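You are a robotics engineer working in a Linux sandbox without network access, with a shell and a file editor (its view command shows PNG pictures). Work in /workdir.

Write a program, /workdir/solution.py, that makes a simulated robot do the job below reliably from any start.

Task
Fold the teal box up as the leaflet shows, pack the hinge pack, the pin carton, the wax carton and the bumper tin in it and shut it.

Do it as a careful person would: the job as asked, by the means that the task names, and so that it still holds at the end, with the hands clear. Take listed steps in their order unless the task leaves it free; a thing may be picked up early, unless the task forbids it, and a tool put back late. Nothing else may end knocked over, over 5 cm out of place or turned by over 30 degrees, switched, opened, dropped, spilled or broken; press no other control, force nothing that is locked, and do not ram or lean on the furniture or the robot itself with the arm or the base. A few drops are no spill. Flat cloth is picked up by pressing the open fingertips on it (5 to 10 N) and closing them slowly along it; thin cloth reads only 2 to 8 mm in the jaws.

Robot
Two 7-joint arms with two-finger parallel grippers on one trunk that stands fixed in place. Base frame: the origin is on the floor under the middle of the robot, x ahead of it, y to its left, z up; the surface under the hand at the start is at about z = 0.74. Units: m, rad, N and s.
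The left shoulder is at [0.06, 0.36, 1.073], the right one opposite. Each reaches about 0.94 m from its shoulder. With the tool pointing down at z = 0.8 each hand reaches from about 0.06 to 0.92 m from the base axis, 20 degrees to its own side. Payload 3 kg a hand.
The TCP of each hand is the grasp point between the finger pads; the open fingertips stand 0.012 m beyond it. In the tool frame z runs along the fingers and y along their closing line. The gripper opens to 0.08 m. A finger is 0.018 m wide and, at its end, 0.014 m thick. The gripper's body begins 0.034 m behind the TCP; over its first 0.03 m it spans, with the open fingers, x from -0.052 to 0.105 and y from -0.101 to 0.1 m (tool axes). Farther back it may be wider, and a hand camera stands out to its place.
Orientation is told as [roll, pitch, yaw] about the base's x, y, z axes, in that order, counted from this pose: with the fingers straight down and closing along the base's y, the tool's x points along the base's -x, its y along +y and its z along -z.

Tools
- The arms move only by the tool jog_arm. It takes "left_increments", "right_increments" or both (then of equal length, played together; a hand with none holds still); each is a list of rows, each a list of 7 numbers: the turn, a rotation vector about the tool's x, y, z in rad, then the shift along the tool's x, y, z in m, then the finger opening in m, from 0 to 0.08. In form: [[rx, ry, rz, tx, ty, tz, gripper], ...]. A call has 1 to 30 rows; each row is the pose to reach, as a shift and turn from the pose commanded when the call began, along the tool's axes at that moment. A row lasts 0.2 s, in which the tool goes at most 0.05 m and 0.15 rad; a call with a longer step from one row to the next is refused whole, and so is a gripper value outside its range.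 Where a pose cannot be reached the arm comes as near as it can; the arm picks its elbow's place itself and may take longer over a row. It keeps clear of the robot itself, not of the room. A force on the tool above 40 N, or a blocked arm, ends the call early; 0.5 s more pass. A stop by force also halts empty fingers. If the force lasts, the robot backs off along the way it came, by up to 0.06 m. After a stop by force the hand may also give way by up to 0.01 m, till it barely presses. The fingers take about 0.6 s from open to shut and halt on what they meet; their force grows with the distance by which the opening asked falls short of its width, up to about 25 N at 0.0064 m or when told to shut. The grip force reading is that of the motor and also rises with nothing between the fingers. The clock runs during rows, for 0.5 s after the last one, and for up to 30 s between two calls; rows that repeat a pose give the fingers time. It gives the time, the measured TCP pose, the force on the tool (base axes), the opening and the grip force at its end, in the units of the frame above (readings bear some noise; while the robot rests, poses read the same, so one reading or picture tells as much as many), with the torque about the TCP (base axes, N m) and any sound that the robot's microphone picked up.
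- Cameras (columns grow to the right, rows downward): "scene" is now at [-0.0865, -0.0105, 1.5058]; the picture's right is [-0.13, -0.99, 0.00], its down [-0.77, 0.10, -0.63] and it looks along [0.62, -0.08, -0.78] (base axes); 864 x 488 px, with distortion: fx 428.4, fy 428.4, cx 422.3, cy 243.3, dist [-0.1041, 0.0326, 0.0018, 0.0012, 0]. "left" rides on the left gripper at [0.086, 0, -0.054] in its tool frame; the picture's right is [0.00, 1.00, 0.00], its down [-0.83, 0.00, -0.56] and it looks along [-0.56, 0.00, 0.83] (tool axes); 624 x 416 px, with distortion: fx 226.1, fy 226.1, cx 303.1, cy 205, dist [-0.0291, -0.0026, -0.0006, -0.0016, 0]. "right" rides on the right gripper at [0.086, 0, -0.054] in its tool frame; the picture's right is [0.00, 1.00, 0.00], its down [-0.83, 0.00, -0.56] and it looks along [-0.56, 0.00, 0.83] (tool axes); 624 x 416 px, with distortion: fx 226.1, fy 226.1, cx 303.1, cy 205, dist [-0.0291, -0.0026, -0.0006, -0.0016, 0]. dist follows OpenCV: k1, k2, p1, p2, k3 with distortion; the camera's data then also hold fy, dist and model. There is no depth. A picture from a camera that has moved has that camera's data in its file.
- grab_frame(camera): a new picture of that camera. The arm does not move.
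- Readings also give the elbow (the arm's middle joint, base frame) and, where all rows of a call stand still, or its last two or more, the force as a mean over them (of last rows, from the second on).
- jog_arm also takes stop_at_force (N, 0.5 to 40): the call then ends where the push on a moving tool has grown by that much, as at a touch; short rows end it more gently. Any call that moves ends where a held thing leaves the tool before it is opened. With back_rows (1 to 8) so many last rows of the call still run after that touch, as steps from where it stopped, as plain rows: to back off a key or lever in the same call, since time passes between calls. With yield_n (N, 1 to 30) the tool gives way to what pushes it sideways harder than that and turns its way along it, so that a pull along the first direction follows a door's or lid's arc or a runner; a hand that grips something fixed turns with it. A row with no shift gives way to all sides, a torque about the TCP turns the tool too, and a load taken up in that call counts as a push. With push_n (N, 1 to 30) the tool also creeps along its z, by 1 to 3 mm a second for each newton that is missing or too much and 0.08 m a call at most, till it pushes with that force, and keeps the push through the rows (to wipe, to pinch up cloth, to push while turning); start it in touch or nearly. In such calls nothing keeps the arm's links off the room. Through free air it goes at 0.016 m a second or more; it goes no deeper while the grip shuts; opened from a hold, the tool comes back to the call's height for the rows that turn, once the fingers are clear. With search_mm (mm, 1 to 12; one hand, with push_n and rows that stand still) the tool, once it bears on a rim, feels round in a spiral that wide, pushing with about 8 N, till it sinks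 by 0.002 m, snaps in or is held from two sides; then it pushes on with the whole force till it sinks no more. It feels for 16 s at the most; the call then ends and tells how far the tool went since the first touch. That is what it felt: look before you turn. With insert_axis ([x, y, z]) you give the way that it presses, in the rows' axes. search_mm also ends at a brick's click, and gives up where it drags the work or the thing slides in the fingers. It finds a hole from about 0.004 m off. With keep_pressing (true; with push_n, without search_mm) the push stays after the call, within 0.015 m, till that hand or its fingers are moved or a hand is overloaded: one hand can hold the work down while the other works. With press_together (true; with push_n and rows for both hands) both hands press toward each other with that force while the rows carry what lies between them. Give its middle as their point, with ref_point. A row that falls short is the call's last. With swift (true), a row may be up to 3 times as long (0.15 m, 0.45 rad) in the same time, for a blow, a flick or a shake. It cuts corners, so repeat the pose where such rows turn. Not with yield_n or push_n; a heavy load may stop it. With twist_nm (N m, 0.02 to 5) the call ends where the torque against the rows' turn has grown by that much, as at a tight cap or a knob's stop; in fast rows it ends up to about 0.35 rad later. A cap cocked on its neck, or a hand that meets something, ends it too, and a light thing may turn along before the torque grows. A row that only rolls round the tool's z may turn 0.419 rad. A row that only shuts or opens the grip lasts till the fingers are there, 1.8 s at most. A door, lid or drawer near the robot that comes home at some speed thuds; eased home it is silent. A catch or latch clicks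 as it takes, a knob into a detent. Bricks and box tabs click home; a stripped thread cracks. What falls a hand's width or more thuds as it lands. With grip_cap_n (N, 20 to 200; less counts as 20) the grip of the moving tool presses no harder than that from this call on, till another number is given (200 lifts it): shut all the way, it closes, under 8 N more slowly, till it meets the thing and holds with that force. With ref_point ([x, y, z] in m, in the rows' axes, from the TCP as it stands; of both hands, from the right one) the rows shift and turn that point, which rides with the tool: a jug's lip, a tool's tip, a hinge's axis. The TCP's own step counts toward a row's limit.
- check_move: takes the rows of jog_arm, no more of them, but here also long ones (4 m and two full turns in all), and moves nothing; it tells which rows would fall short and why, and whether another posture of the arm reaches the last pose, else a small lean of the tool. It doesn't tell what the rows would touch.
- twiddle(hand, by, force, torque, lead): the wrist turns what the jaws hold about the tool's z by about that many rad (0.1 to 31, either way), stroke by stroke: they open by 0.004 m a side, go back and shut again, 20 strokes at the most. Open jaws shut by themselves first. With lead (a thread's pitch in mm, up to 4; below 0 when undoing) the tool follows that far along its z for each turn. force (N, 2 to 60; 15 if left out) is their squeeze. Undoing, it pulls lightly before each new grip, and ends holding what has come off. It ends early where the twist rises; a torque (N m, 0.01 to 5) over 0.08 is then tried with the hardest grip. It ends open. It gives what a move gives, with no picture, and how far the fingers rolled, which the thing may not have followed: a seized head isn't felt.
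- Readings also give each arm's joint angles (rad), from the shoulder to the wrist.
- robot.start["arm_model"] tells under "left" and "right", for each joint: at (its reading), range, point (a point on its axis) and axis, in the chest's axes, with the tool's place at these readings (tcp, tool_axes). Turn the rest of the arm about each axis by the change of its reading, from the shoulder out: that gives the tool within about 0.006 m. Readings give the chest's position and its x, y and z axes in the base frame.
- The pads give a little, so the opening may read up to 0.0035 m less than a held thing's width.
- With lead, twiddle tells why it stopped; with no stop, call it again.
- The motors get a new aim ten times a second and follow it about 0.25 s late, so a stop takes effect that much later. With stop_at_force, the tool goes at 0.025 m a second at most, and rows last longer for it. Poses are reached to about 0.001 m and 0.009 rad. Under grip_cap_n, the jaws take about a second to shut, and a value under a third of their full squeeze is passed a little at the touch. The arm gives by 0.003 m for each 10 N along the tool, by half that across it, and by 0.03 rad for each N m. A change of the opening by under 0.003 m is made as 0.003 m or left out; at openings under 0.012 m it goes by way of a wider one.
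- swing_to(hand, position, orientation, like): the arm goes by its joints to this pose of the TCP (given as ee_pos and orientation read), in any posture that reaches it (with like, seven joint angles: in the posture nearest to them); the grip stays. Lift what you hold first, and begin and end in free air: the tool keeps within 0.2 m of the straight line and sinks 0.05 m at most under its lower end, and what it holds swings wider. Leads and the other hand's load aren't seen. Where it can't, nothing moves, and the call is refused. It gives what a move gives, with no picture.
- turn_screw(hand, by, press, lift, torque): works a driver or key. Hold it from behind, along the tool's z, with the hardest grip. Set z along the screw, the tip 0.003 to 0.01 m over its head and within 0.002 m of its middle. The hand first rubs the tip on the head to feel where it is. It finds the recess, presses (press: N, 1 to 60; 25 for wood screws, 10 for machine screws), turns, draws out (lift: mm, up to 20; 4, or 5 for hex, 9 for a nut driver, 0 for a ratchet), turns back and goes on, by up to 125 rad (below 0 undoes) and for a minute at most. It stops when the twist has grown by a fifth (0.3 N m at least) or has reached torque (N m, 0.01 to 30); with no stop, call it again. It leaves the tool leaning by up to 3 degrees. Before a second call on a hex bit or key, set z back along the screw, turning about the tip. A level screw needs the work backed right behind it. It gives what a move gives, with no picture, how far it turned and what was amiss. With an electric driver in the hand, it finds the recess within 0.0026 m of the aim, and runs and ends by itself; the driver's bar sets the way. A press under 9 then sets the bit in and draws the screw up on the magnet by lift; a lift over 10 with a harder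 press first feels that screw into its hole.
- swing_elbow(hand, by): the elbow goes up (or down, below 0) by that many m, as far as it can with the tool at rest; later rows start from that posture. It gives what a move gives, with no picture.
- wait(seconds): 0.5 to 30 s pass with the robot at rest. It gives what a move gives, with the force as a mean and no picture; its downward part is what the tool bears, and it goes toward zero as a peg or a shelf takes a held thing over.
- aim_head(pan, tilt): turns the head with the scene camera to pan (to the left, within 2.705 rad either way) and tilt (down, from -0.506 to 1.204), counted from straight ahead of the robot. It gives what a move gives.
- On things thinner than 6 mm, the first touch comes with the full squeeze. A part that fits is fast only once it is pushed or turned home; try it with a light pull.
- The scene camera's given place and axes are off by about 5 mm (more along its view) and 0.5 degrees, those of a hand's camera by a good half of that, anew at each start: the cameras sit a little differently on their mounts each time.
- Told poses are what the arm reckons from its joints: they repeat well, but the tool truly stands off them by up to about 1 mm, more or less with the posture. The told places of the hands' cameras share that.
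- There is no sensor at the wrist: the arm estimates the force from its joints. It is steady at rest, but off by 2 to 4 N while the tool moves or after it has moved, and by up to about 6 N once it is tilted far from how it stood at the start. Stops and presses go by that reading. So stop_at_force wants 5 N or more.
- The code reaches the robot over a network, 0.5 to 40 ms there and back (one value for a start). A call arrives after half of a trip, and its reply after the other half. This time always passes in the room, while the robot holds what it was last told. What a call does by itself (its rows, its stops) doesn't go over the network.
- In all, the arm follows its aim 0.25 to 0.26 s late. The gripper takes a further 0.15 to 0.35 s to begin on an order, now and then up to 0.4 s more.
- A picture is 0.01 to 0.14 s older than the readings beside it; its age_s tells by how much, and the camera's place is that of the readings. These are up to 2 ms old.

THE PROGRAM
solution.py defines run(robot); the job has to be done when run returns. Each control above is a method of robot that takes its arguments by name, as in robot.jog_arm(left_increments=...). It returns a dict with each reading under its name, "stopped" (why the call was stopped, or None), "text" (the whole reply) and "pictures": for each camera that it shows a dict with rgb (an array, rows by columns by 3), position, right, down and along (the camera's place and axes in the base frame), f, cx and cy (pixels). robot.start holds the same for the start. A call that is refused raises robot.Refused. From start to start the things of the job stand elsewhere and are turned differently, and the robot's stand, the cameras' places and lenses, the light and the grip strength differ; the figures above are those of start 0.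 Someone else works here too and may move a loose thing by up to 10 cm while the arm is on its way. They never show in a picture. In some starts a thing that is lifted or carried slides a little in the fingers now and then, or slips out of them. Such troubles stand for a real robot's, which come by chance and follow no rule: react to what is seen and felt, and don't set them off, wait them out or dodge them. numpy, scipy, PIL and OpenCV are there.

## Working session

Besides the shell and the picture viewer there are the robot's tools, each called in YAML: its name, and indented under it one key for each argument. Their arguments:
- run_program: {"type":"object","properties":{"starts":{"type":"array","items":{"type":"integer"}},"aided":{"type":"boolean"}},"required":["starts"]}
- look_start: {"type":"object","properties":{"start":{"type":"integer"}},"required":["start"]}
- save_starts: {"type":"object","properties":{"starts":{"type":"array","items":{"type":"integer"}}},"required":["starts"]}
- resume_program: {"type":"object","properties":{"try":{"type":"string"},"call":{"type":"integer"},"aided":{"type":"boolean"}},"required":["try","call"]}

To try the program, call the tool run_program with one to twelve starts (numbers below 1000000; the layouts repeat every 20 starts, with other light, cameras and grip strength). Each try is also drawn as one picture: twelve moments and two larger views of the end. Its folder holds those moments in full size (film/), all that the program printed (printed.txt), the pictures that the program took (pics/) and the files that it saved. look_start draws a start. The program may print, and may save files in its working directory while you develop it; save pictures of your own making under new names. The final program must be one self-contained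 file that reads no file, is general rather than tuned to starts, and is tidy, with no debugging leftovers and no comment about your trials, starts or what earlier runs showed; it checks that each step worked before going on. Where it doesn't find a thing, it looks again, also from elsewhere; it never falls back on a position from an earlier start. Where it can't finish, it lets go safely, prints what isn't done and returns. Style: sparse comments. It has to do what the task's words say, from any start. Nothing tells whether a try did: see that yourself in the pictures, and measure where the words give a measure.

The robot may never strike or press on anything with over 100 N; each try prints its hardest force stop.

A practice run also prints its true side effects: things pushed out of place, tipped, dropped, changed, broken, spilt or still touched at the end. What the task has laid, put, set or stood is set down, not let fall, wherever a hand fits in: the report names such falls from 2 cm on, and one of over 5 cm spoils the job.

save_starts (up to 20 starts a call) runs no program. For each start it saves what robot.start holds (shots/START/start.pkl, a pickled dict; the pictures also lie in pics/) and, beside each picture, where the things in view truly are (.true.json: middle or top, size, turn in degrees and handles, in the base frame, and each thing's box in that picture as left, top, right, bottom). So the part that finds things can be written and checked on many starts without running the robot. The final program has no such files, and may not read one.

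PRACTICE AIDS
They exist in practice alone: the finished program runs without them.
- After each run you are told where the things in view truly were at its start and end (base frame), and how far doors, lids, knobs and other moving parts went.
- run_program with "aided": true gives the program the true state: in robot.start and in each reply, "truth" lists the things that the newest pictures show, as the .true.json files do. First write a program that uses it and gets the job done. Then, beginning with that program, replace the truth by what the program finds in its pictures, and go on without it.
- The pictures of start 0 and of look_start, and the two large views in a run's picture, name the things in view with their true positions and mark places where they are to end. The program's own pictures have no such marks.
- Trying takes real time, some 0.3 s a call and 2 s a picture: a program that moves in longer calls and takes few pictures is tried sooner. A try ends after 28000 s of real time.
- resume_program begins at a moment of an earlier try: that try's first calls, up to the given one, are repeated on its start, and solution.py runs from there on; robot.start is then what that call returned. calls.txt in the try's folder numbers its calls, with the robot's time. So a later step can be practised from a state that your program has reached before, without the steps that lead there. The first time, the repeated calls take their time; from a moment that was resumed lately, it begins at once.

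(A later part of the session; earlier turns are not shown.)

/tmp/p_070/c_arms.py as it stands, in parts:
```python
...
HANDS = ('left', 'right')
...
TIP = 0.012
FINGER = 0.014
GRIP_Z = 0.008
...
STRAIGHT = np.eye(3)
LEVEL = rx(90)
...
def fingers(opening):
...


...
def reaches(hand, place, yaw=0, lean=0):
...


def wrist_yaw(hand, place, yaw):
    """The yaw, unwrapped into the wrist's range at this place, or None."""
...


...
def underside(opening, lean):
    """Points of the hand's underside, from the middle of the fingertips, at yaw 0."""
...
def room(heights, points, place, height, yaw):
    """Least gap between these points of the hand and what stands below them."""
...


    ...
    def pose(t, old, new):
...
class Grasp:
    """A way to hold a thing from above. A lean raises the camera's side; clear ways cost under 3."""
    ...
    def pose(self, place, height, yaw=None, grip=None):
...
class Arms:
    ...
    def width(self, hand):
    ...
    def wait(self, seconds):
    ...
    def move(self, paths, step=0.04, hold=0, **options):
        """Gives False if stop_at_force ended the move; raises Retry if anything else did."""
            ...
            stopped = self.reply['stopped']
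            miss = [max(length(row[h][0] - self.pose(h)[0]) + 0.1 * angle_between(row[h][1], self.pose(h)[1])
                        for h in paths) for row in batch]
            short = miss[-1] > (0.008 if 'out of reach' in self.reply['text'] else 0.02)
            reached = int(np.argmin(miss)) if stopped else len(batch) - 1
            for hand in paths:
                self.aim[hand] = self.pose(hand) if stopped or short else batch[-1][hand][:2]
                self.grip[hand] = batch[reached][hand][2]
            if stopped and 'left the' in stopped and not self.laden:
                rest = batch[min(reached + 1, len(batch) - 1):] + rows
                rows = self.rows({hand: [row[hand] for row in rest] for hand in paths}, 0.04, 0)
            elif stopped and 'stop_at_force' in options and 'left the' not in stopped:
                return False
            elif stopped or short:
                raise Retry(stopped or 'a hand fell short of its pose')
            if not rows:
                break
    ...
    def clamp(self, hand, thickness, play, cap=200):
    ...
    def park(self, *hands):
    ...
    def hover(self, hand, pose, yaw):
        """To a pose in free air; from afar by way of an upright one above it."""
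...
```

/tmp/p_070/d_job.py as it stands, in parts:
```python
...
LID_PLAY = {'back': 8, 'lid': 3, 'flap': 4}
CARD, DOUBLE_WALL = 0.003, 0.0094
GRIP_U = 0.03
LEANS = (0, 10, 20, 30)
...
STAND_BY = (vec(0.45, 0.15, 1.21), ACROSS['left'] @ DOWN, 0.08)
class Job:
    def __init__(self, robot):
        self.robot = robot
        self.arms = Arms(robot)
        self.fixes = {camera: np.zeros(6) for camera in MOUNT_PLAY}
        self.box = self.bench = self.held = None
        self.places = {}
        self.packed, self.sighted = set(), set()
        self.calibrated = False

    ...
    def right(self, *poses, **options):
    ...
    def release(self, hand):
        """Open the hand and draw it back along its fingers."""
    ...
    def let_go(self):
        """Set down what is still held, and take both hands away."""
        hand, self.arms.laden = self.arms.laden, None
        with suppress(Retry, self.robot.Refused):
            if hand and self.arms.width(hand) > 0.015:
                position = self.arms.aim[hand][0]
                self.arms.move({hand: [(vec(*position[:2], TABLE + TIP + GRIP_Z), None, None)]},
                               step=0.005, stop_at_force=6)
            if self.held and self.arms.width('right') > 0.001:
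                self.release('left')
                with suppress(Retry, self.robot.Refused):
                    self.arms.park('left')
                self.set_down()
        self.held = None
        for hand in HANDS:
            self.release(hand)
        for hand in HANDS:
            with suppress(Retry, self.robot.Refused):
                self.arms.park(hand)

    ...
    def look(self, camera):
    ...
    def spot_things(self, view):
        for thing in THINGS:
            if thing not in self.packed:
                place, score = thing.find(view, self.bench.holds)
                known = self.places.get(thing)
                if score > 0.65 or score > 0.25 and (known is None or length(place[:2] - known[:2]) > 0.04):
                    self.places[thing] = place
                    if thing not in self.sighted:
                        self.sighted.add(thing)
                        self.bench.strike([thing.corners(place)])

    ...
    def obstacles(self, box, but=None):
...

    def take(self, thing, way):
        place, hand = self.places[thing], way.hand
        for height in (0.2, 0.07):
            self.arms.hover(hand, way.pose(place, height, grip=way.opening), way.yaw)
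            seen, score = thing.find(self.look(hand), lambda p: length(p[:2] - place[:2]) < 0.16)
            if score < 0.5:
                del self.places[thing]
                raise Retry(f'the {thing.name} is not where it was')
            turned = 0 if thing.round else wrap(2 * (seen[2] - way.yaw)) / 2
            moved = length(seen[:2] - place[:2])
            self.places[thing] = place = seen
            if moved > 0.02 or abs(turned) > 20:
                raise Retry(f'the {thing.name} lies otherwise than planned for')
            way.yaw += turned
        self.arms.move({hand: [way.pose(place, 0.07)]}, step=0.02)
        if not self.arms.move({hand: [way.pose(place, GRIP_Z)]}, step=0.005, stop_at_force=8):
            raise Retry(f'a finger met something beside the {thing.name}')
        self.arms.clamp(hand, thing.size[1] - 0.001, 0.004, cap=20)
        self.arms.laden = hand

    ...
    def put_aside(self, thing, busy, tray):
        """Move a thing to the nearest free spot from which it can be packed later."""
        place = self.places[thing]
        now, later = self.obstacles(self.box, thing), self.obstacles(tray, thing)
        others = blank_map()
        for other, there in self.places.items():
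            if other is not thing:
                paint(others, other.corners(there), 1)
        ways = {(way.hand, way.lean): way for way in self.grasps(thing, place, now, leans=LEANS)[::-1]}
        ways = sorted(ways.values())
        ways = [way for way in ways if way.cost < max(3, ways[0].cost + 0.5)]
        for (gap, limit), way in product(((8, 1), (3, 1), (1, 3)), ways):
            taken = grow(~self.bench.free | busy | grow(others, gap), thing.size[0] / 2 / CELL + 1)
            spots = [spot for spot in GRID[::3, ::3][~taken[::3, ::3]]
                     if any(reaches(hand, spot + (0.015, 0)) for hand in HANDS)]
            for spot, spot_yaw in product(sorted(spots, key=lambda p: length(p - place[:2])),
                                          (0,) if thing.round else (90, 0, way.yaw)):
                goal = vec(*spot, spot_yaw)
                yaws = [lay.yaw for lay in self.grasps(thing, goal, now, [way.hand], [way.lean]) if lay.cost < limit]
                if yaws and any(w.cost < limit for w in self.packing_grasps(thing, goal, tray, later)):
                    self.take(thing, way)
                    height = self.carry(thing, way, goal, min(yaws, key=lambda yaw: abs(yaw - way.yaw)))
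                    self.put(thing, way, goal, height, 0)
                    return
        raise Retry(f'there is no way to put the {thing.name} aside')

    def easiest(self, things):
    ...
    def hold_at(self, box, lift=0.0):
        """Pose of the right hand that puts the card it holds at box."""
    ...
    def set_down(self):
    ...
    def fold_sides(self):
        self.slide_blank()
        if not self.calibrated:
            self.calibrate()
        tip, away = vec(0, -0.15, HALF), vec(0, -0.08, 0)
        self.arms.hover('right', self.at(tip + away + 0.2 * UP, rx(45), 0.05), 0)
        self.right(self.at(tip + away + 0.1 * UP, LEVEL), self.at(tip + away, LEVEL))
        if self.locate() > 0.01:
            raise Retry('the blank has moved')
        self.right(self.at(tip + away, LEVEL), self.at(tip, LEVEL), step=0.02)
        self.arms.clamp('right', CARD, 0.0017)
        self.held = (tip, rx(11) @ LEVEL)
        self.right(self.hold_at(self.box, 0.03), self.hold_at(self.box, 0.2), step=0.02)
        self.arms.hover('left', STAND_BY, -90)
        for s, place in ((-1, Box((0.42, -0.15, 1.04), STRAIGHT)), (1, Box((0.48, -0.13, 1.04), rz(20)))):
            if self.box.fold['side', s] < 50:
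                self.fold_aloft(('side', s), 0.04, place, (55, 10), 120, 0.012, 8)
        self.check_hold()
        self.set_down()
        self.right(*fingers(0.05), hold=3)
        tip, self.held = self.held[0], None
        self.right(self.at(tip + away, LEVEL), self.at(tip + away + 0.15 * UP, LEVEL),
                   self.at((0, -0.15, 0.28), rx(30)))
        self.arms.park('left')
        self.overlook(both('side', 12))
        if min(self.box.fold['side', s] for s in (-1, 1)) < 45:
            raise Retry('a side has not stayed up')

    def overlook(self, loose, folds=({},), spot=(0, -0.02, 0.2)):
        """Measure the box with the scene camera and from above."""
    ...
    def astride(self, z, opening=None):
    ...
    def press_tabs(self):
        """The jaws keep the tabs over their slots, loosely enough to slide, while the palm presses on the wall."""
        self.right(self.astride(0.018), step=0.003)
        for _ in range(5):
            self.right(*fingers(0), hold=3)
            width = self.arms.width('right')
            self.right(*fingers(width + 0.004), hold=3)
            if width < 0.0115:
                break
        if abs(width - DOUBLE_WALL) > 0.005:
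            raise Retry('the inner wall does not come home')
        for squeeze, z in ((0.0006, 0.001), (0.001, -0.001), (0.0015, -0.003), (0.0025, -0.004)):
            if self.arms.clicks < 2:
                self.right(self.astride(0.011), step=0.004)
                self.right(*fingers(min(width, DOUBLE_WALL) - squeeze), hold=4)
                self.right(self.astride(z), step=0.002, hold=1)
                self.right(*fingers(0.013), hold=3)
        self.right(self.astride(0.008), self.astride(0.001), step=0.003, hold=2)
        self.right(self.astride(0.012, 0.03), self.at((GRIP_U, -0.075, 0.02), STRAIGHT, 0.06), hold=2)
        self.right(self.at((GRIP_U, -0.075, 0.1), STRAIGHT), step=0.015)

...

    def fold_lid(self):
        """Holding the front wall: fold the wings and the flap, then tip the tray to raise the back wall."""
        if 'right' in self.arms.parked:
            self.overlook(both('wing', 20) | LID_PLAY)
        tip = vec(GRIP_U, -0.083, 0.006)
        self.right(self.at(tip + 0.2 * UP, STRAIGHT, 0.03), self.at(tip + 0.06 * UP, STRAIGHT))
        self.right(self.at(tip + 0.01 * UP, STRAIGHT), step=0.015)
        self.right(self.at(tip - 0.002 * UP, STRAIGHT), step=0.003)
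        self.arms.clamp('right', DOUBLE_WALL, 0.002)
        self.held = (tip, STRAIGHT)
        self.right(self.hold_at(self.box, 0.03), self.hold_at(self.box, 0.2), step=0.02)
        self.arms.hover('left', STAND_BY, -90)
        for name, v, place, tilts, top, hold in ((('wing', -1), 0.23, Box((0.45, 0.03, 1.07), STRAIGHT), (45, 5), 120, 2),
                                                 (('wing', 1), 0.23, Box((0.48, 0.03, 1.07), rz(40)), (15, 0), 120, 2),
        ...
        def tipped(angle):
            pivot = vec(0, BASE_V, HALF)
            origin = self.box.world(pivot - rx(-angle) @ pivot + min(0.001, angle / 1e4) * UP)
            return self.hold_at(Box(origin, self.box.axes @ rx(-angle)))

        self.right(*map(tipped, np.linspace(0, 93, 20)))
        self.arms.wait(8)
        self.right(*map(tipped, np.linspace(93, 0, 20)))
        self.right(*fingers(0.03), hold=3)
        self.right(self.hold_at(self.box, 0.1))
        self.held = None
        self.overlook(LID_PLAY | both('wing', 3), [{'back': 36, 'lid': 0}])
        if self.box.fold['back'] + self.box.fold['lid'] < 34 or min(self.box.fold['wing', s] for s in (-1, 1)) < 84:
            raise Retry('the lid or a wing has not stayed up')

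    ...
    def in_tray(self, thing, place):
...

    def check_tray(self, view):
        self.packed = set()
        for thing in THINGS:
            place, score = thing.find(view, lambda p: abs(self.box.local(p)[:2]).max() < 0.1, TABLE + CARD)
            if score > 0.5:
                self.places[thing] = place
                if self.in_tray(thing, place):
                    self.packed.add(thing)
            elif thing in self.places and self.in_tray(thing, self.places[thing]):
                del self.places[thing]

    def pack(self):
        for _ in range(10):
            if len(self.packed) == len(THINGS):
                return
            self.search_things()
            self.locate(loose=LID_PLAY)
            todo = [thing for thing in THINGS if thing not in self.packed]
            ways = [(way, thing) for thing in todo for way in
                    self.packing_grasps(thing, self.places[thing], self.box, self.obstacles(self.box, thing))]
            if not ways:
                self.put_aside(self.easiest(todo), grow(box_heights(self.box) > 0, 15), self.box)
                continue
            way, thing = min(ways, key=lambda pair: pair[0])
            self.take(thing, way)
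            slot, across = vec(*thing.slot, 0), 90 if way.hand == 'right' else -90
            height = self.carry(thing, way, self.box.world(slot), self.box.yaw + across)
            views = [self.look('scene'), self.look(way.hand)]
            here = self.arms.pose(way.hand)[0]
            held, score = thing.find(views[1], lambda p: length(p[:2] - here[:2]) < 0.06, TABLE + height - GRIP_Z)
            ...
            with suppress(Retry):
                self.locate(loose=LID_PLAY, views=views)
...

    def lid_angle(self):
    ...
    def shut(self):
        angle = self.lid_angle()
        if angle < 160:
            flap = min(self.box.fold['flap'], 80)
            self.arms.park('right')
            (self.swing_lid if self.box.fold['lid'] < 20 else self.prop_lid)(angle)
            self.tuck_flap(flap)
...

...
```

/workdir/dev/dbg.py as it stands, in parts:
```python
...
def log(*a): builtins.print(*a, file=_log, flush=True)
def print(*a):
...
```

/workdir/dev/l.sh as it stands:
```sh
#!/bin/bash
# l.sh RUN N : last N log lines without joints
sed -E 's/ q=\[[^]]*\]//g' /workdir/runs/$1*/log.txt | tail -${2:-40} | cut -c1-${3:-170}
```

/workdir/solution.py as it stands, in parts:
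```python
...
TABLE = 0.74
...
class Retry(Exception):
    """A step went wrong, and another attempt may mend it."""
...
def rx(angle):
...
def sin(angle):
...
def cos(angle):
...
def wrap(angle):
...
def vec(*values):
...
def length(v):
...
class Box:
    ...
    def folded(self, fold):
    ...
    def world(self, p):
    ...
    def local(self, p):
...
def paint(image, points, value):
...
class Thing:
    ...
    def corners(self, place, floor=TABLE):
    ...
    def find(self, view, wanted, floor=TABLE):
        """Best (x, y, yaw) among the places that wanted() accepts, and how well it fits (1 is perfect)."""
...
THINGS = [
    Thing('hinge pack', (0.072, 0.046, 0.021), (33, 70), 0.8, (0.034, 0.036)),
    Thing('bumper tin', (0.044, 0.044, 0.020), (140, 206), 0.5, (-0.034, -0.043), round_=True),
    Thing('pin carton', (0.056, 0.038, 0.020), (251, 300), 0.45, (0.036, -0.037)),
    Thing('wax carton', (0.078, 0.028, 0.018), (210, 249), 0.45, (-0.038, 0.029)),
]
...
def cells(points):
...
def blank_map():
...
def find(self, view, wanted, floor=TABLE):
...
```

```bash
cd /workdir; python - <<'EOF'
p='dev/p/c_arms.py'
s=open(p).read()
s=s.replace("""            if stopped and 'left the' in stopped and not self.laden:""","""            if stopped and 'left the' in stopped and f'{self.laden} hand' not in stopped:""")
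open(p,'w').write(s)

p='dev/p/d_job.py'
s=open(p).read()
def sub(old,new):
    global s
    assert s.count(old)==1,(s.count(old),old)
    s=s.replace(old,new)
def span(a,b,new):
    global s
    i=s.index(a); j=s.index(b,i)
    s=s[:i]+new+s[j:]

span("        hand, self.arms.laden = self.arms.laden, None","        self.held = None\n        for hand in HANDS:\n            self.release(hand)",
'''        hand, self.arms.laden = self.arms.laden, None
        with suppress(Retry, self.robot.Refused):
            self.arms.wait(1)
            if self.held and self.arms.width('right') > 0.001:
                self.release('left')
                with suppress(Retry, self.robot.Refused):
                    self.arms.park('left')
                self.set_down()
            elif hand and self.arms.width(hand) > 0.015:
                position = self.arms.aim[hand][0]
                self.arms.move({hand: [(vec(*position[:2], TABLE + TIP + GRIP_Z), None, None)]},
                               step=0.005, stop_at_force=6)
''')
sub("""                if score > 0.65 or score > 0.25 and (known is None or length(place[:2] - known[:2]) > 0.04):
""","""                # A thing's place is kept unless the view is good enough to better it.
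                doubt = 0.04 if score < 0.65 else 0.012 if view.camera == 'scene' else 0
                if score > 0.25 and (known is None or length(place[:2] - known[:2]) > doubt):
""")
sub("((0.0006, 0.001), (0.001, -0.001), (0.0015, -0.003), (0.0025, -0.004))","((0.0015, -0.002), (0.0025, -0.004), (0.001, -0.003), (0.004, -0.005))")
sub("self.right(self.astride(0.011), step=0.004)","self.right(self.astride(0.009), step=0.004)")

# taking hold of the card
sub("""        self.held = (tip, rx(11) @ LEVEL)
""","""        self.held, self.arms.laden = (tip, rx(11) @ LEVEL), 'right'
""")
sub("""        self.right(*fingers(0.05), hold=3)
        tip, self.held = self.held[0], None
""","""        tip, self.held, self.arms.laden = self.held[0], None, None
        self.right(*fingers(0.05), hold=3)
""")
span("        tip = vec(GRIP_U, -0.083, 0.006)\n","        self.right(self.hold_at(self.box, 0.03), self.hold_at(self.box, 0.2), step=0.02)\n        self.arms.hover('left', STAND_BY, -90)\n        for name","        self.grip_wall()\n")
sub("""        self.right(*fingers(0.03), hold=3)
        self.right(self.hold_at(self.box, 0.1))
        self.held = None
""","""        self.leave_wall()
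""")
sub("""    def fold_lid(self):
""","""    def grip_wall(self):
        self.arms.hover('right', self.astride(0.2, 0.03), self.box.yaw)
        self.right(self.astride(0.066))
        self.right(self.astride(0.016), step=0.015)
        self.right(self.astride(0.004), step=0.003)
        self.arms.clamp('right', DOUBLE_WALL, 0.002)
        self.held, self.arms.laden = (vec(GRIP_U, -0.083, 0.006), STRAIGHT), 'right'

    def leave_wall(self):
        self.held = self.arms.laden = None
        self.right(*fingers(0.03), hold=3)
        self.right(self.astride(0.106))

    def settle_tray(self):
        \"\"\"Draw the open tray back by its front wall if it has strayed.\"\"\"
        goal = self.bench.tray_place.folded(self.box.fold)
        if length(self.box.origin - goal.origin) > 0.04 or abs(self.box.yaw) > 10:
            self.grip_wall()
            self.right(self.hold_at(goal), step=0.008)
            self.box = goal
            self.leave_wall()
            self.overlook(LID_PLAY)

    def fold_lid(self):
""")

# looking before taking, nudging
span("    def take(self, thing, way):","        self.arms.move({hand: [way.pose(place, 0.07)]}, step=0.02)",
'''    def approach(self, thing, way):
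        """Bring the hand close over the thing, measuring its place on the way."""
        place, hand = self.places[thing], way.hand
        for height in (0.2, 0.07):
            self.arms.hover(hand, way.pose(place, height, grip=way.opening), way.yaw)
            seen, score = thing.find(self.look(hand), lambda p: length(p[:2] - place[:2]) < 0.16)
            if score < 0.5:
                del self.places[thing]
                raise Retry(f'the {thing.name} is not where it was')
            turned = 0 if thing.round or not way.opening else wrap(2 * (seen[2] - way.yaw)) / 2
            moved = length(seen[:2] - place[:2])
            self.places[thing] = place = seen
            if moved > 0.02 or abs(turned) > 20:
                raise Retry(f'the {thing.name} lies otherwise than planned for')
            way.yaw += turned
        return place

    def nudge(self, thing):
        """Draw a thing that can't be gripped into the open, with the shut fingertips on its top."""
        place, top = self.places[thing], thing.size[2]
        heights = self.obstacles(self.box, thing)[0]
        blocked = (heights > 0.01) | ~self.bench.free
        clearance = cv2.distanceTransform((~blocked).astype(np.uint8), cv2.DIST_L2, 5)
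        goal = max((place + 0.05 * vec(cos(a), sin(a), 0) for a in range(0, 360, 15)),
                   key=lambda p: clearance[cells(np.linspace(place, p, 6))].sum() * any(reaches(h, p) for h in HANDS))
        ways = [Grasp(lean / 1e4 - min(0.01, *(room(heights, underside(0, lean), p, top, yaw) for p in (place, goal))),
                      hand, wrist_yaw(hand, place, yaw), lean, 0)
                for hand, yaw, lean in product(HANDS, range(0, 360, 30), LEANS)
                if wrist_yaw(hand, place, yaw) is not None and all(reaches(hand, p, yaw, lean) for p in (place, goal))]
        if not ways:
            raise Retry(f'the {thing.name} is out of reach')
        way = min(ways)
        place = self.approach(thing, way)
        self.arms.move({way.hand: [way.pose(place, 0.06)]}, step=0.02)
        self.arms.move({way.hand: [way.pose(place, top - 0.001)]}, step=0.003, stop_at_force=7)
        height = self.arms.aim[way.hand][0][2] - way.pose(place, 0)[0][2]
        self.arms.move({way.hand: [way.pose(goal, height)]}, step=0.005, stop_at_force=12)
        self.arms.move({way.hand: [way.pose(goal, 0.2)]}, step=0.02)
        del self.places[thing]

    def take(self, thing, way):
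        place, hand = self.approach(thing, way), way.hand
''')
sub("""        ways = sorted(ways.values())
        ways = [way for way in ways if way.cost < max(3, ways[0].cost + 0.5)]
""","""        ways = sorted(way for way in ways.values() if way.cost < 3.6)
""")
sub("""        raise Retry(f'there is no way to put the {thing.name} aside')
""","""        self.nudge(thing)
""")

# packing
span("    def check_tray(self, view):","    def pack(self):",
'''    def check_tray(self, view):
        hidden, self.packed = self.packed, set()
        for thing in THINGS:
            place, score = thing.find(view, lambda p: abs(self.box.local(p)[:2]).max() < 0.1, TABLE + CARD)
            if score > 0.5:
                self.places[thing] = place
                hidden.discard(thing)
                if self.in_tray(thing, place):
                    self.packed.add(thing)
        self.packed |= {thing for thing in hidden
                        if any(length(self.places[thing][:2] - self.places[other][:2]) < 0.04 for other in self.packed)}
        self.places = {thing: place for thing, place in self.places.items()
                       if thing in self.packed or abs(self.box.local(vec(*place[:2], TABLE))).max() > 0.1}

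    def free_slot(self, thing):
        """The spot in the tray with room for the thing and the fingers that is nearest to its own."""
        heights = blank_map()
        for other in self.packed:
            paint(heights, other.corners(self.places[other]), other.size[2])
        long, wide = thing.size[0] / 2, thing.size[1] / 2 + 0.003 + FINGER
        points = np.array([(x, y, 0) for x in np.linspace(-1, 1, 15) for y in np.linspace(-1, 1, 15)])
        points = np.vstack([points * (long, thing.size[1] / 2, 0), points * (0.009, wide, 0)])
        spots = [thing.slot, *product(np.linspace(wide - 0.074, 0.074 - wide, 15), np.linspace(long - 0.066, 0.072 - long, 19))]
        spots = sorted((vec(*spot, 0) for spot in spots), key=lambda spot: length(spot[:2] - thing.slot))
        return next((spot for spot in spots if room(heights, points, self.box.world(spot), 0, self.box.yaw + 90) >= 0), spots[0])

''')
sub("""    def pack(self):
        for _ in range(10):
""","""    def pack(self):
        if 'right' in self.arms.parked:
            self.overlook(LID_PLAY)
        self.settle_tray()
        self.check_tray(self.look('right'))
        for _ in range(10):
""")
sub("slot, across = vec(*thing.slot, 0), 90","slot, across = self.free_slot(thing), 90")
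sub("""        angle = self.lid_angle()
        if angle < 160:
            flap""","""        angle = self.lid_angle()
        if angle < 60:
            self.settle_tray()
        if angle < 160:
            flap""")
open(p,'w').write(s)
EOF
python dev/mk.py final && python -m pyflakes solution.py 2>/dev/null; cat /tmp/t6.py; cat dev/t.py
```

```text
exec(open('/workdir/dev/t.py').read())
class Stop(Exception): pass
class FR:
    Refused=KeyError
    def __init__(s,k):
        s.start=pickle.load(open(f'/workdir/shots/{k}/start.pkl','rb'))
ims=[]
for k in range(20):
    t0=time.process_time()
    r=FR(k); job=Job(r)
    T=things(k)
    view=View('scene',r.start['pictures']['scene'])
    rough=search_box(view,{}); job.box=fit_box([view],rough)
    earlier=[View(c,r.start['pictures'][c]) for c in HANDS]
    job.box=fit_box([view]+earlier,job.box,fixes=job.fixes)
    job.bench=b=Bench(view,job.box)
    for v in earlier+[view]: job.spot_things(v)
    plan=[]
    job.search_things=lambda:None
    job.arms.park=lambda *a:None
    job.locate=lambda *a,**k:0
    job.take=lambda thing,way:plan.append([thing.name,way.hand,'c%.1f'%way.cost,round(way.yaw),way.lean,round(way.opening,3),job.places[thing].round(3)])
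    def put(thing,way,goal,h,f):
        plan[-1]+= [goal.round(3),round(way.yaw),h]; job.places[thing]=vec(*goal[:2],way.yaw)
    job.put=put
    job.arms.move=lambda *a,**k:True
    job.arms.check_grip=lambda *a:None
    job.let_go=lambda:None
    before=dict(job.places)
    try: job.clear_space()
    except Retry as e: print('FAIL',e)
    print(k,'near %.3f right %.3f left %.3f'%(b.near,b.right,b.left),'box',job.box.origin[:2].round(3),round(job.box.yaw),'fold',b.fold_place.origin[:2].round(3),'tray',b.tray_place.origin[:2].round(3),len(before),'t %.1f'%(time.process_time()-t0))
    for p in plan: print('    ',*p)
    tray=b.tray_place.folded(OPEN)
    keep=dict(job.places); job.box=tray; plan.clear(); job.look=lambda c:None; job.check_tray=lambda v:job.packed.add([t for t in THINGS if t.name==plan[-1][0]][0])
    f0=Thing.find; Thing.find=lambda *a:(None,0); t0=time.process_time()
    try: job.pack()
    except Retry as e: print('FAIL',e)
    Thing.find=f0
    print('     pack: t %.1f'%(time.process_time()-t0),'; '.join('%s %s %s y%d l%d h%.3f'%(p[0][:3],p[1][0],p[2],p[3],p[4],p[-1]) for p in plan)); job.places=keep
    im=np.stack([from_above(view,view.rgb[...,i].copy()) for i in range(3)],-1)
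    im=(255*(im/255.)**0.7).astype(np.uint8)
    im[b.heights>0,0]=255; im[~b.free,2]=np.minimum(255,im[~b.free,2].astype(int)+60)
    im=cv2.resize(im,None,fx=2,fy=2)
    def poly(P,c): cv2.polylines(im,[cv2.convexHull(np.round((P[:,:2]-CORNER)[:,::-1]/CELL*2).astype(np.int32))],True,c,1)
    for o in b.fold_place.outlines(): poly(o,(255,255,0))
    for o in tray.outlines(): poly(o,(255,255,255))
    for t,p in job.places.items(): poly(t.corners(p),(0,255,0))
    im=np.ascontiguousarray(im[::-1,::-1]); cv2.putText(im,str(k),(5,25),0,1,(255,255,255),2)
    ims.append(im)
tile(ims[:9],3); tile(ims[9:],4,out='/tmp/s2.png')
import sys,json,pickle,time,glob
import numpy as np
src=''.join(open(f).read() for f in sorted(glob.glob('/workdir/dev/p/*.py')))
exec(compile(src,'prog','exec'))
from PIL import Image
np.set_printoptions(precision=4,suppress=True,linewidth=200)
def pic(path):
    c=json.load(open(path.replace('.png','.json')))
    c['rgb']=np.array(Image.open(path).convert('RGB')); return c
def vw(path,fix=np.zeros(6)):
    return View(path.split('_')[-1][:-4],pic(path),fix)
def things(k):
    T={}
    for cam in ('left','right','scene'):
        for t in json.load(open(f'/workdir/shots/{k}/pics/000_{cam}.true.json'))['things']: T.setdefault(t['name'],t)
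    return T
def draw(view,box,s=2,reach=4,crop=True):
    im=cv2.resize(np.asarray(view.picture['rgb']),None,fx=s,fy=s,interpolation=cv2.INTER_CUBIC)
    im=(255*(im/255.)**0.7).astype(np.uint8)
    fr=box.frames()
    allp=np.vstack([PANELS[n].points@R.T+t for n,(R,t) in fr.items()])
    px=view.project(allp); px=px[view.shows(px)]
    for p in px: cv2.circle(im,tuple(np.round((p+0.5)*s-0.5).astype(int).tolist()),0,(255,255,255),-1)
    P,o,m,g,n=card_edges(view,fr,reach)
    for p,e in zip(view.project(P),m): cv2.circle(im,tuple(np.round((p+0.5)*s-0.5).astype(int).tolist()),1,(0,255,0) if abs(e)<0.7 else (255,0,0) if e>0 else (0,0,255),-1)
    if crop and len(px):
        a=np.maximum(0,(px.min(0)-15)*s).astype(int); b=((px.max(0)+15)*s).astype(int); im=im[a[1]:b[1],a[0]:b[0]]
    return im
def tile(ims,cols=3,W=1872,out='/tmp/s.png'):
    w=W//cols; h=w*2//3
    S=np.zeros((h*((len(ims)+cols-1)//cols),w*cols,3),np.uint8)
    for i,im in enumerate(ims):
        k=min(w/im.shape[1],h/im.shape[0]); r=cv2.resize(im,(int(im.shape[1]*k),int(im.shape[0]*k)),interpolation=cv2.INTER_AREA if k<1 else cv2.INTER_CUBIC)
        S[i//cols*h:i//cols*h+r.shape[0],i%cols*w:i%cols*w+r.shape[1]]=r
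    Image.fromarray(S).save(out)
```

```bash
cd /workdir; python - <<'EOF'
p='dev/p/d_job.py'
s=open(p).read()
def sub(old,new):
    global s
    assert s.count(old)==1,(s.count(old),old)
    s=s.replace(old,new)
def span(a,b,new):
    global s
    i=s.index(a); j=s.index(b,i)
    s=s[:i]+new+s[j:]
span("    def check_tray(self, view):","    def free_slot",
'''    def check_tray(self, view):
        seen = {}
        for thing in THINGS:
            place, score = thing.find(view, lambda p: abs(self.box.local(p)[:2]).max() < 0.1, TABLE + CARD)
            if score > 0.5:
                seen[thing] = place
        covered = {thing for thing in self.packed - set(seen)
                   if any(length(self.places[thing][:2] - place[:2]) < 0.04 for place in seen.values())}
        self.packed = covered | {thing for thing, place in seen.items() if self.in_tray(thing, place)}
        self.places = {thing: place for thing, place in self.places.items()
                       if thing in covered or not self.in_tray(thing, place)} | seen

''')
span("        goal = max((place + 0.05","        ways = [Grasp(lean / 1e4",
'''        routes = [np.linspace(place, place + 0.05 * vec(cos(a), sin(a), 0), 6) for a in range(0, 360, 15)]
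        goal = max(routes, key=lambda route: (clearance[cells(route)].min() + clearance[cells(route[-1])])
                   * any(reaches(hand, route[-1]) for hand in HANDS))[-1]
''')
span("        self.arms.move({way.hand: [way.pose(place, top - 0.001)]}","        self.arms.move({way.hand: [way.pose(goal, 0.2)]}",
'''        self.arms.move({way.hand: [way.pose(place, top - 0.004)]}, step=0.003, stop_at_force=6)
        height = self.arms.pose(way.hand)[0][2] - way.pose(place, 0.0015)[0][2]
        self.arms.move({way.hand: [way.pose(place, height)]})
        self.arms.move({way.hand: [way.pose(goal, height)]}, step=0.005, stop_at_force=12)
''')
open(p,'w').write(s)
p='/tmp/t6.py'
s=open(p).read()
s=s.replace("    job.let_go=lambda:None\n","    job.let_go=lambda:None\n    job.settle_tray=lambda:None\n    def nudge(t): print('NUDGE',t.name); raise Retry('n')\n    job.nudge=nudge\n")
s=s.replace("job.check_tray=lambda v:job.packed.add(","job.check_tray=lambda v:plan and job.packed.add(")
open('dev/t6.py','w').write(s)
EOF
python dev/t6.py 2>&1 | grep -E "NUDGE|FAIL|^[0-9]|c[1-9]\.|Error|line" | cut -c1-170
```

```text
0 near 0.210 right -0.340 left 0.260 box [ 0.47  -0.167] -4 fold [ 0.455 -0.21 ] tray [ 0.455 -0.21 ] 4 t 0.6
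1 near 0.254 right -0.336 left 0.268 box [ 0.487 -0.198] -7 fold [ 0.455 -0.206] tray [ 0.455 -0.206] 4 t 0.7
2 near 0.260 right -0.340 left 0.252 box [ 0.514 -0.149] -34 fold [ 0.455 -0.21 ] tray [ 0.455 -0.21 ] 4 t 0.7
3 near 0.362 right -0.339 left 0.264 box [ 0.516 -0.104] 38 fold [ 0.477 -0.209] tray [ 0.477 -0.209] 4 t 0.5
4 near 0.208 right -0.437 left 0.160 box [ 0.503 -0.315] -13 fold [ 0.478 -0.307] tray [ 0.455 -0.27 ] 4 t 0.7
     pin carton right c1.8 125 30 0.06 [  0.708  -0.139 125.   ] [ 0.82  -0.304 90.   ] -90 0.045
5 near 0.212 right -0.388 left 0.220 box [ 0.39  -0.186] -8 fold [ 0.467 -0.258] tray [ 0.455 -0.21 ] 4 t 0.6
6 near 0.309 right -0.389 left 0.208 box [ 0.468 -0.132] -33 fold [ 0.468 -0.259] tray [ 0.455 -0.222] 4 t 0.5
7 near 0.308 right -0.384 left 0.208 box [ 0.531 -0.144] 35 fold [ 0.466 -0.254] tray [ 0.455 -0.222] 4 t 0.6
8 near 0.259 right -0.340 left 0.260 box [ 0.488 -0.055] 39 fold [ 0.455 -0.21 ] tray [ 0.455 -0.21 ] 4 t 0.6
9 near 0.210 right -0.438 left 0.152 box [ 0.395 -0.238] -29 fold [ 0.478 -0.308] tray [ 0.455 -0.278] 4 t 0.7
10 near 0.209 right -0.443 left 0.148 box [ 0.366 -0.245] -7 fold [ 0.478 -0.313] tray [ 0.455 -0.282] 4 t 0.8
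11 near 0.262 right -0.341 left 0.252 box [ 0.434 -0.165] -25 fold [ 0.455 -0.211] tray [ 0.455 -0.21 ] 4 t 0.6
12 near 0.210 right -0.440 left 0.148 box [ 0.426 -0.221] 2 fold [ 0.478 -0.31 ] tray [ 0.455 -0.282] 4 t 0.6
13 near 0.209 right -0.439 left 0.172 box [ 0.365 -0.207] -4 fold [ 0.478 -0.309] tray [ 0.455 -0.258] 4 t 0.6
14 near 0.310 right -0.337 left 0.264 box [ 0.475 -0.144] -10 fold [ 0.455 -0.207] tray [ 0.455 -0.207] 4 t 0.5
15 near 0.259 right -0.492 left 0.116 box [ 0.448 -0.236] -25 fold [ 0.478 -0.362] tray [ 0.455 -0.314] 4 t 0.9
16 near 0.258 right -0.341 left 0.256 box [ 0.454 -0.175] 21 fold [ 0.455 -0.211] tray [ 0.455 -0.21 ] 4 t 0.8
17 near 0.257 right -0.443 left 0.164 box [ 0.54 -0.23] 7 fold [ 0.478 -0.313] tray [ 0.455 -0.266] 4 t 0.8
18 near 0.262 right -0.339 left 0.264 box [ 0.494 -0.167] -3 fold [ 0.455 -0.209] tray [ 0.455 -0.209] 4 t 0.6
19 near 0.261 right -0.339 left 0.252 box [ 0.463 -0.129] 2 fold [ 0.455 -0.209] tray [ 0.455 -0.209] 4 t 0.5
```

```bash
cd /workdir; python dev/mk.py from=070_start7:pack:1 until=pack
```

```text
resume 070_start7 call 422
```

resume_program:
  try: "070_start7"
  call: 422
  aided: true

```text
start 7: the program ran to its end; ended at 942 s after 57 calls; force stops 0; side effects: none; picture: runs/071_start7/film.png
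truly, at the start (base frame, m): teal box middle [0.534, -0.147, 0.741], turned 35.0 degrees; hinge pack middle [0.788, -0.14, 0.75], turned 114.0 degrees; teal box inside top [0.533, -0.146, 0.743], turned 35.0 degrees; pin carton middle [0.761, 0.092, 0.75], turned 79.0 degrees; wax carton middle [0.726, -0.046, 0.749], turned 139.0 degrees; bumper tin middle [0.605, 0.125, 0.75], turned 99.0 degrees; teal box left side middle [0.434, -0.216, 0.741], turned to 0.0 degrees (shut 90.0, open 0.0); leaflet middle [0.561, 0.3, 0.873], turned 2.0 degrees; teal box left front ear middle [0.499, -0.308, 0.741], turned to -0.0 degrees (shut 90.0, open 0.0); teal box left back ear middle [0.371, -0.125, 0.741], turned to 0.0 degrees (shut 90.0, open 0.0); teal box front wall middle [0.597, -0.238, 0.741], turned to -0.0 degrees (shut 90.0, open 0.0); teal box wall top middle [0.613, -0.261, 0.741], turned to -0.0 degrees (shut 90.0, open 0.0); teal box inner wall middle [0.629, -0.284, 0.741], turned to -0.0 degrees (shut 90.0, open 0.0); teal box back wall middle [0.47, -0.056, 0.741], turned to -0.0 degrees (shut 90.0, open 0.0); teal box right side middle [0.633, -0.078, 0.741], turned to 0.0 degrees (shut 90.0, open 0.0); teal box left lid wing middle [0.316, -0.03, 0.741], turned to 0.0 degrees (shut 90.0, open 0.0)
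truly, at the end (base frame, m): teal box middle [0.451, -0.22, 0.741], turned 1.0 degrees; hinge pack middle [0.483, -0.176, 0.753], turned 91.0 degrees; teal box inside top [0.451, -0.218, 0.743], turned 1.0 degrees; pin carton middle [0.487, -0.255, 0.753], turned 90.0 degrees; wax carton middle [0.412, -0.19, 0.752], turned 91.0 degrees; bumper tin middle [0.418, -0.263, 0.753], turned 102.0 degrees; teal box wall top middle [0.453, -0.303, 0.791], turned to 83.9 degrees (shut 90.0, open 0.0); teal box inner wall middle [0.453, -0.299, 0.767], turned to 95.2 degrees (shut 90.0, open 0.0); teal box front wall middle [0.453, -0.306, 0.766], turned to 89.4 degrees (shut 90.0, open 0.0); teal box right side middle [0.548, -0.218, 0.766], turned to 89.5 degrees (shut 90.0, open 0.0); teal box right back ear middle [0.519, -0.134, 0.766], turned to 86.7 degrees (shut 90.0, open 0.0); teal box left side middle [0.354, -0.221, 0.766], turned to 89.0 degrees (shut 90.0, open 0.0); teal box left back ear middle [0.38, -0.136, 0.766], turned to 87.2 degrees (shut 90.0, open 0.0); teal box back wall middle [0.449, -0.113, 0.756], turned to 36.2 degrees (shut 90.0, open 0.0); teal box right lid wing middle [0.541, -0.034, 0.835], turned to 87.7 degrees (shut 90.0, open 0.0); teal box lid middle [0.448, -0.027, 0.818], turned to -0.9 degrees (shut 90.0, open 0.0)
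truly, parts that move: teal box left side turns from 90 (shut) to 0 (open) degrees: 0 at the start, -0.2 to 135.4 on the way, 89 at the end; teal box left front ear turns from 90 (shut) to 0 (open) degrees: -0 at the start, -3.5 to 135.7 on the way, 89.6 at the end; teal box left back ear turns from 90 (shut) to 0 (open) degrees: 0 at the start, -1.4 to 148.5 on the way, 87.2 at the end; teal box front wall turns from 90 (shut) to 0 (open) degrees: -0 at the start, -9.2 to 91.1 on the way, 89.4 at the end; teal box wall top turns from 90 (shut) to 0 (open) degrees: -0 at the start, -11.6 to 98.2 on the way, 83.9 at the end; teal box inner wall turns from 90 (shut) to 0 (open) degrees: -0 at the start, -12 to 109.5 on the way, 95.2 at the end; teal box back wall turns from 90 (shut) to 0 (open) degrees: -0 at the start, -2.6 to 90.5 on the way, 36.2 at the end; teal box right side turns from 90 (shut) to 0 (open) degrees: 0 at the start, -0.1 to 137.1 on the way, 89.5 at the end
The box is folded, packed and shut.
```

```bash
cd /workdir; dev/l.sh 071 120 150 | grep -v swi | head -75
```

```text
######## pack at call 422 t=860 cpu 1
#424 t=864 jog R p=[ 0.456 -0.237  0.953] F=[ 0. -2. -0.] g=0.0800/0  
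== locate #426 est [ 0.451  -0.2195  0.74  ] yaw 1.0 found 0.69 err [-0.  0.  0.] dyaw 0.0 tilt 0 back=37/36 flap=51 e-+=90/87 w-=91 e++=90/87 w+=88
   see hinge pack right [ 0.4823 -0.1754 92.    ] 1.01 true [0.483, -0.176, 0.753] 91.0 0
   see bumper tin right [ 0.4161 -0.2622  0.    ] 1.21 true [0.418, -0.263, 0.753] 102.0 0
   see wax carton right [ 0.4098 -0.1895 92.    ] 1.02 true [0.412, -0.19, 0.752] 91.0 0
#428 t=865 jog R p=[ 0.456 -0.237  1.08 ] F=[ 3. -2. -0.] g=0.0800/0  
   see pin carton scene [ 0.5904 -0.1216 80.    ] 0.86 true [0.593, -0.125, 0.75] 86.0 0
== locate #431 est [ 0.4511 -0.2177  0.74  ] yaw 1.0 found 0.76 err [0. 2. 0.] dyaw -0.0 tilt 0 back=38 lid=-3/-1 flap=53/50 e-+=90 w-=91/92 e++=90 w+
#433 t=874 jog L p=[ 0.59  -0.122  0.952] F=[1. 0. 2.] g=0.0378/0  
   see pin carton left [ 0.5912 -0.1253 85.    ] 1.06 true [0.593, -0.125, 0.75] 86.0 0
#435 t=876 jog L p=[ 0.591 -0.126  0.823] F=[ 1. -0.  2.] g=0.0000/18  
   see pin carton left [ 0.591  -0.1257 85.    ] 1.11 true [0.593, -0.125, 0.75] 86.0 0
#437 t=877 jog L p=[ 0.591 -0.126  0.812] F=[0. 1. 1.] g=0.0000/18  
#438 t=880 jog L p=[ 0.591 -0.126  0.772] F=[1. 1. 2.] g=0.0000/18 STOP stopped in row 15 (left hand): the force on the tool changed by as much as was
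#439 t=881 jog L p=[ 0.591 -0.126  0.772] F=[-0.  2.  5.] g=0.0000/17  
#440 t=884 jog L p=[ 0.639 -0.122  0.772] F=[-0.  1.  5.] g=0.0000/17  
#441 t=886 jog L p=[ 0.64  -0.121  0.952] F=[-1.  1.  0.] g=0.0000/18  
#442 t=888 jog L p=[ 0.584 -0.074  1.119] F=[2. 0. 1.] g=0.0000/18  
#444 t=895 jog L p=[0.42 0.3  1.12] F=[1. 0. 1.] g=0.0800/0  
   see pin carton scene [ 0.6359 -0.1201 83.    ] 0.89 true [0.639, -0.121, 0.75] 86.0 0
== locate #446 est [ 0.4512 -0.2176  0.74  ] yaw 1.0 found 0.75 err [0. 2. 0.] dyaw -0.0 tilt 0 back=38 lid=-3/-1 flap=53/50 e-+=90 w-=91/92 e++=90 w+
#448 t=899 jog R p=[ 0.636 -0.12   0.952] F=[ 1.  0. -1.] g=0.0518/0  
   see pin carton right [ 0.6386 -0.1204 85.    ] 1.03 true [0.639, -0.121, 0.75] 86.0 0
#450 t=900 jog R p=[ 0.638 -0.12   0.822] F=[ 1. -1.  0.] g=0.0037/0  
   see pin carton right [ 0.6382 -0.1217 85.    ] 1.08 true [0.639, -0.121, 0.75] 86.0 0
#452 t=901 jog R p=[ 0.638 -0.122  0.812] F=[ 1. -3. -1.] g=0.0000/17  
#453 t=905 jog R p=[ 0.639 -0.122  0.772] F=[ 1. -0. -1.] g=0.0000/18 STOP stopped in row 15 (right hand): the force on the tool changed by as much as
#454 t=905 jog R p=[ 0.638 -0.121  0.772] F=[ 2. -0.  3.] g=0.0000/18  
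#455 t=908 jog R p=[ 0.686 -0.12   0.772] F=[-0.  2.  2.] g=0.0000/18  
#456 t=910 jog R p=[ 0.684 -0.121  0.952] F=[ 1.  0. -0.] g=0.0000/18  
#457 t=912 jog R p=[ 0.684 -0.121  1.08 ] F=[-1. -1. -2.] g=0.0000/18  
#459 t=916 jog R p=[ 0.42 -0.52  1.08] F=[ 1. -1. -1.] g=0.0794/0  
   see pin carton scene [ 0.6827 -0.1184 85.    ] 0.86 true [0.686, -0.12, 0.75] 86.0 0
== locate #461 est [ 0.4511 -0.2176  0.74  ] yaw 0.9 found 0.75 err [0. 2. 0.] dyaw -0.1 tilt 0 back=38 lid=-3/-1 flap=54/50 e-+=90 w-=91/92 e++=90 w+
-- take pin carton right c=0.0 yaw=85 lean=0 op=0.060 [ 0.6827 -0.1184 85.    ]
#463 t=921 jog R p=[ 0.683 -0.118  0.953] F=[ 2. -1. -2.] g=0.0605/0  
   see pin carton right [ 0.6844 -0.1203 85.    ] 1.01 true [0.686, -0.12, 0.75] 86.0 0
#465 t=923 jog R p=[ 0.685 -0.12   0.823] F=[ 1. -1. -2.] g=0.0605/0  
   see pin carton right [ 0.6842 -0.1205 87.    ] 1.05 true [0.686, -0.12, 0.75] 86.0 0
#467 t=924 jog R p=[ 0.685 -0.121  0.822] F=[ 1. -2. -3.] g=0.0605/0  
#468 t=927 jog R p=[ 0.684 -0.12   0.76 ] F=[-0.  0. -2.] g=0.0605/0  
#469 t=930 jog R p=[ 0.684 -0.12   0.76 ] F=[-0.  0. -2.] g=0.0369/16  
#470 t=930 jog R p=[ 0.684 -0.12   0.777] F=[ 1. -0. -3.] g=0.0369/16  
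#471 t=934 jog R p=[ 0.488 -0.254  0.828] F=[-0.  0. -3.] g=0.0369/16  
   see pin carton right [  0.4811  -0.2558 146.    ] 0.89 true [0.488, -0.253, 0.817] 90.0 0
== locate #473 est [ 0.4504 -0.2195  0.74  ] yaw 0.9 found 0.65 err [-1.  0.  0.] dyaw -0.1 tilt 0 back=38/36 lid=-3/-1 flap=52 e-+=90/87 w-=91 e++=90
-- put pin carton right yaw=91 [ 0.487  -0.2559  0.74  ] 0.075 0.003
#474 t=936 jog R p=[ 0.487 -0.256  0.79 ] F=[ 1. -0. -1.] g=0.0369/16  
#475 t=938 jog R p=[ 0.487 -0.256  0.763] F=[ 1. -1. -3.] g=0.0369/16  
#476 t=939 jog R p=[ 0.487 -0.256  0.763] F=[ 1. -0. -2.] g=0.0440/0  
#477 t=940 jog R p=[ 0.487 -0.256  0.812] F=[ 2. -1. -2.] g=0.0440/0  
#478 t=942 jog R p=[ 0.486 -0.256  0.952] F=[ 2. -1. -2.] g=0.0800/0  
   see hinge pack right [ 0.4822 -0.1761 92.    ] 1.02 true [0.483, -0.176, 0.753] 91.0 0
   see bumper tin right [ 0.416  -0.2616  0.    ] 1.19 true [0.418, -0.263, 0.753] 102.0 0
   see pin carton right [ 0.4858 -0.253  90.    ] 1.08 true [0.487, -0.255, 0.753] 90.0 0
   see wax carton right [ 0.41   -0.1907 92.    ] 0.99 true [0.412, -0.19, 0.752] 91.0 0
!! The box is folded, packed and shut.
end t 941.8 cpu 2.347731152
```

```bash
cd /workdir; python dev/mk.py; cat > dev/sum.sh <<'EOF'
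#!/bin/bash
# sum.sh RUN : troubles of each start
for d in /workdir/runs/$1*; do echo "=== $(basename $d) $(grep -E '^end' $d/log.txt)"; grep -E "^!!|STOP|REFUSED|heard" $d/log.txt | grep -v -E "as much as was asked|packed and shut|STOP.*left the tool.*XX" | sed -E 's/ q=\[[^]]*\]//g; s/; the commanded pose.*one//' | cut -c1-${2:-170}; done
EOF
chmod +x dev/sum.sh
```

```text
(no output)
```

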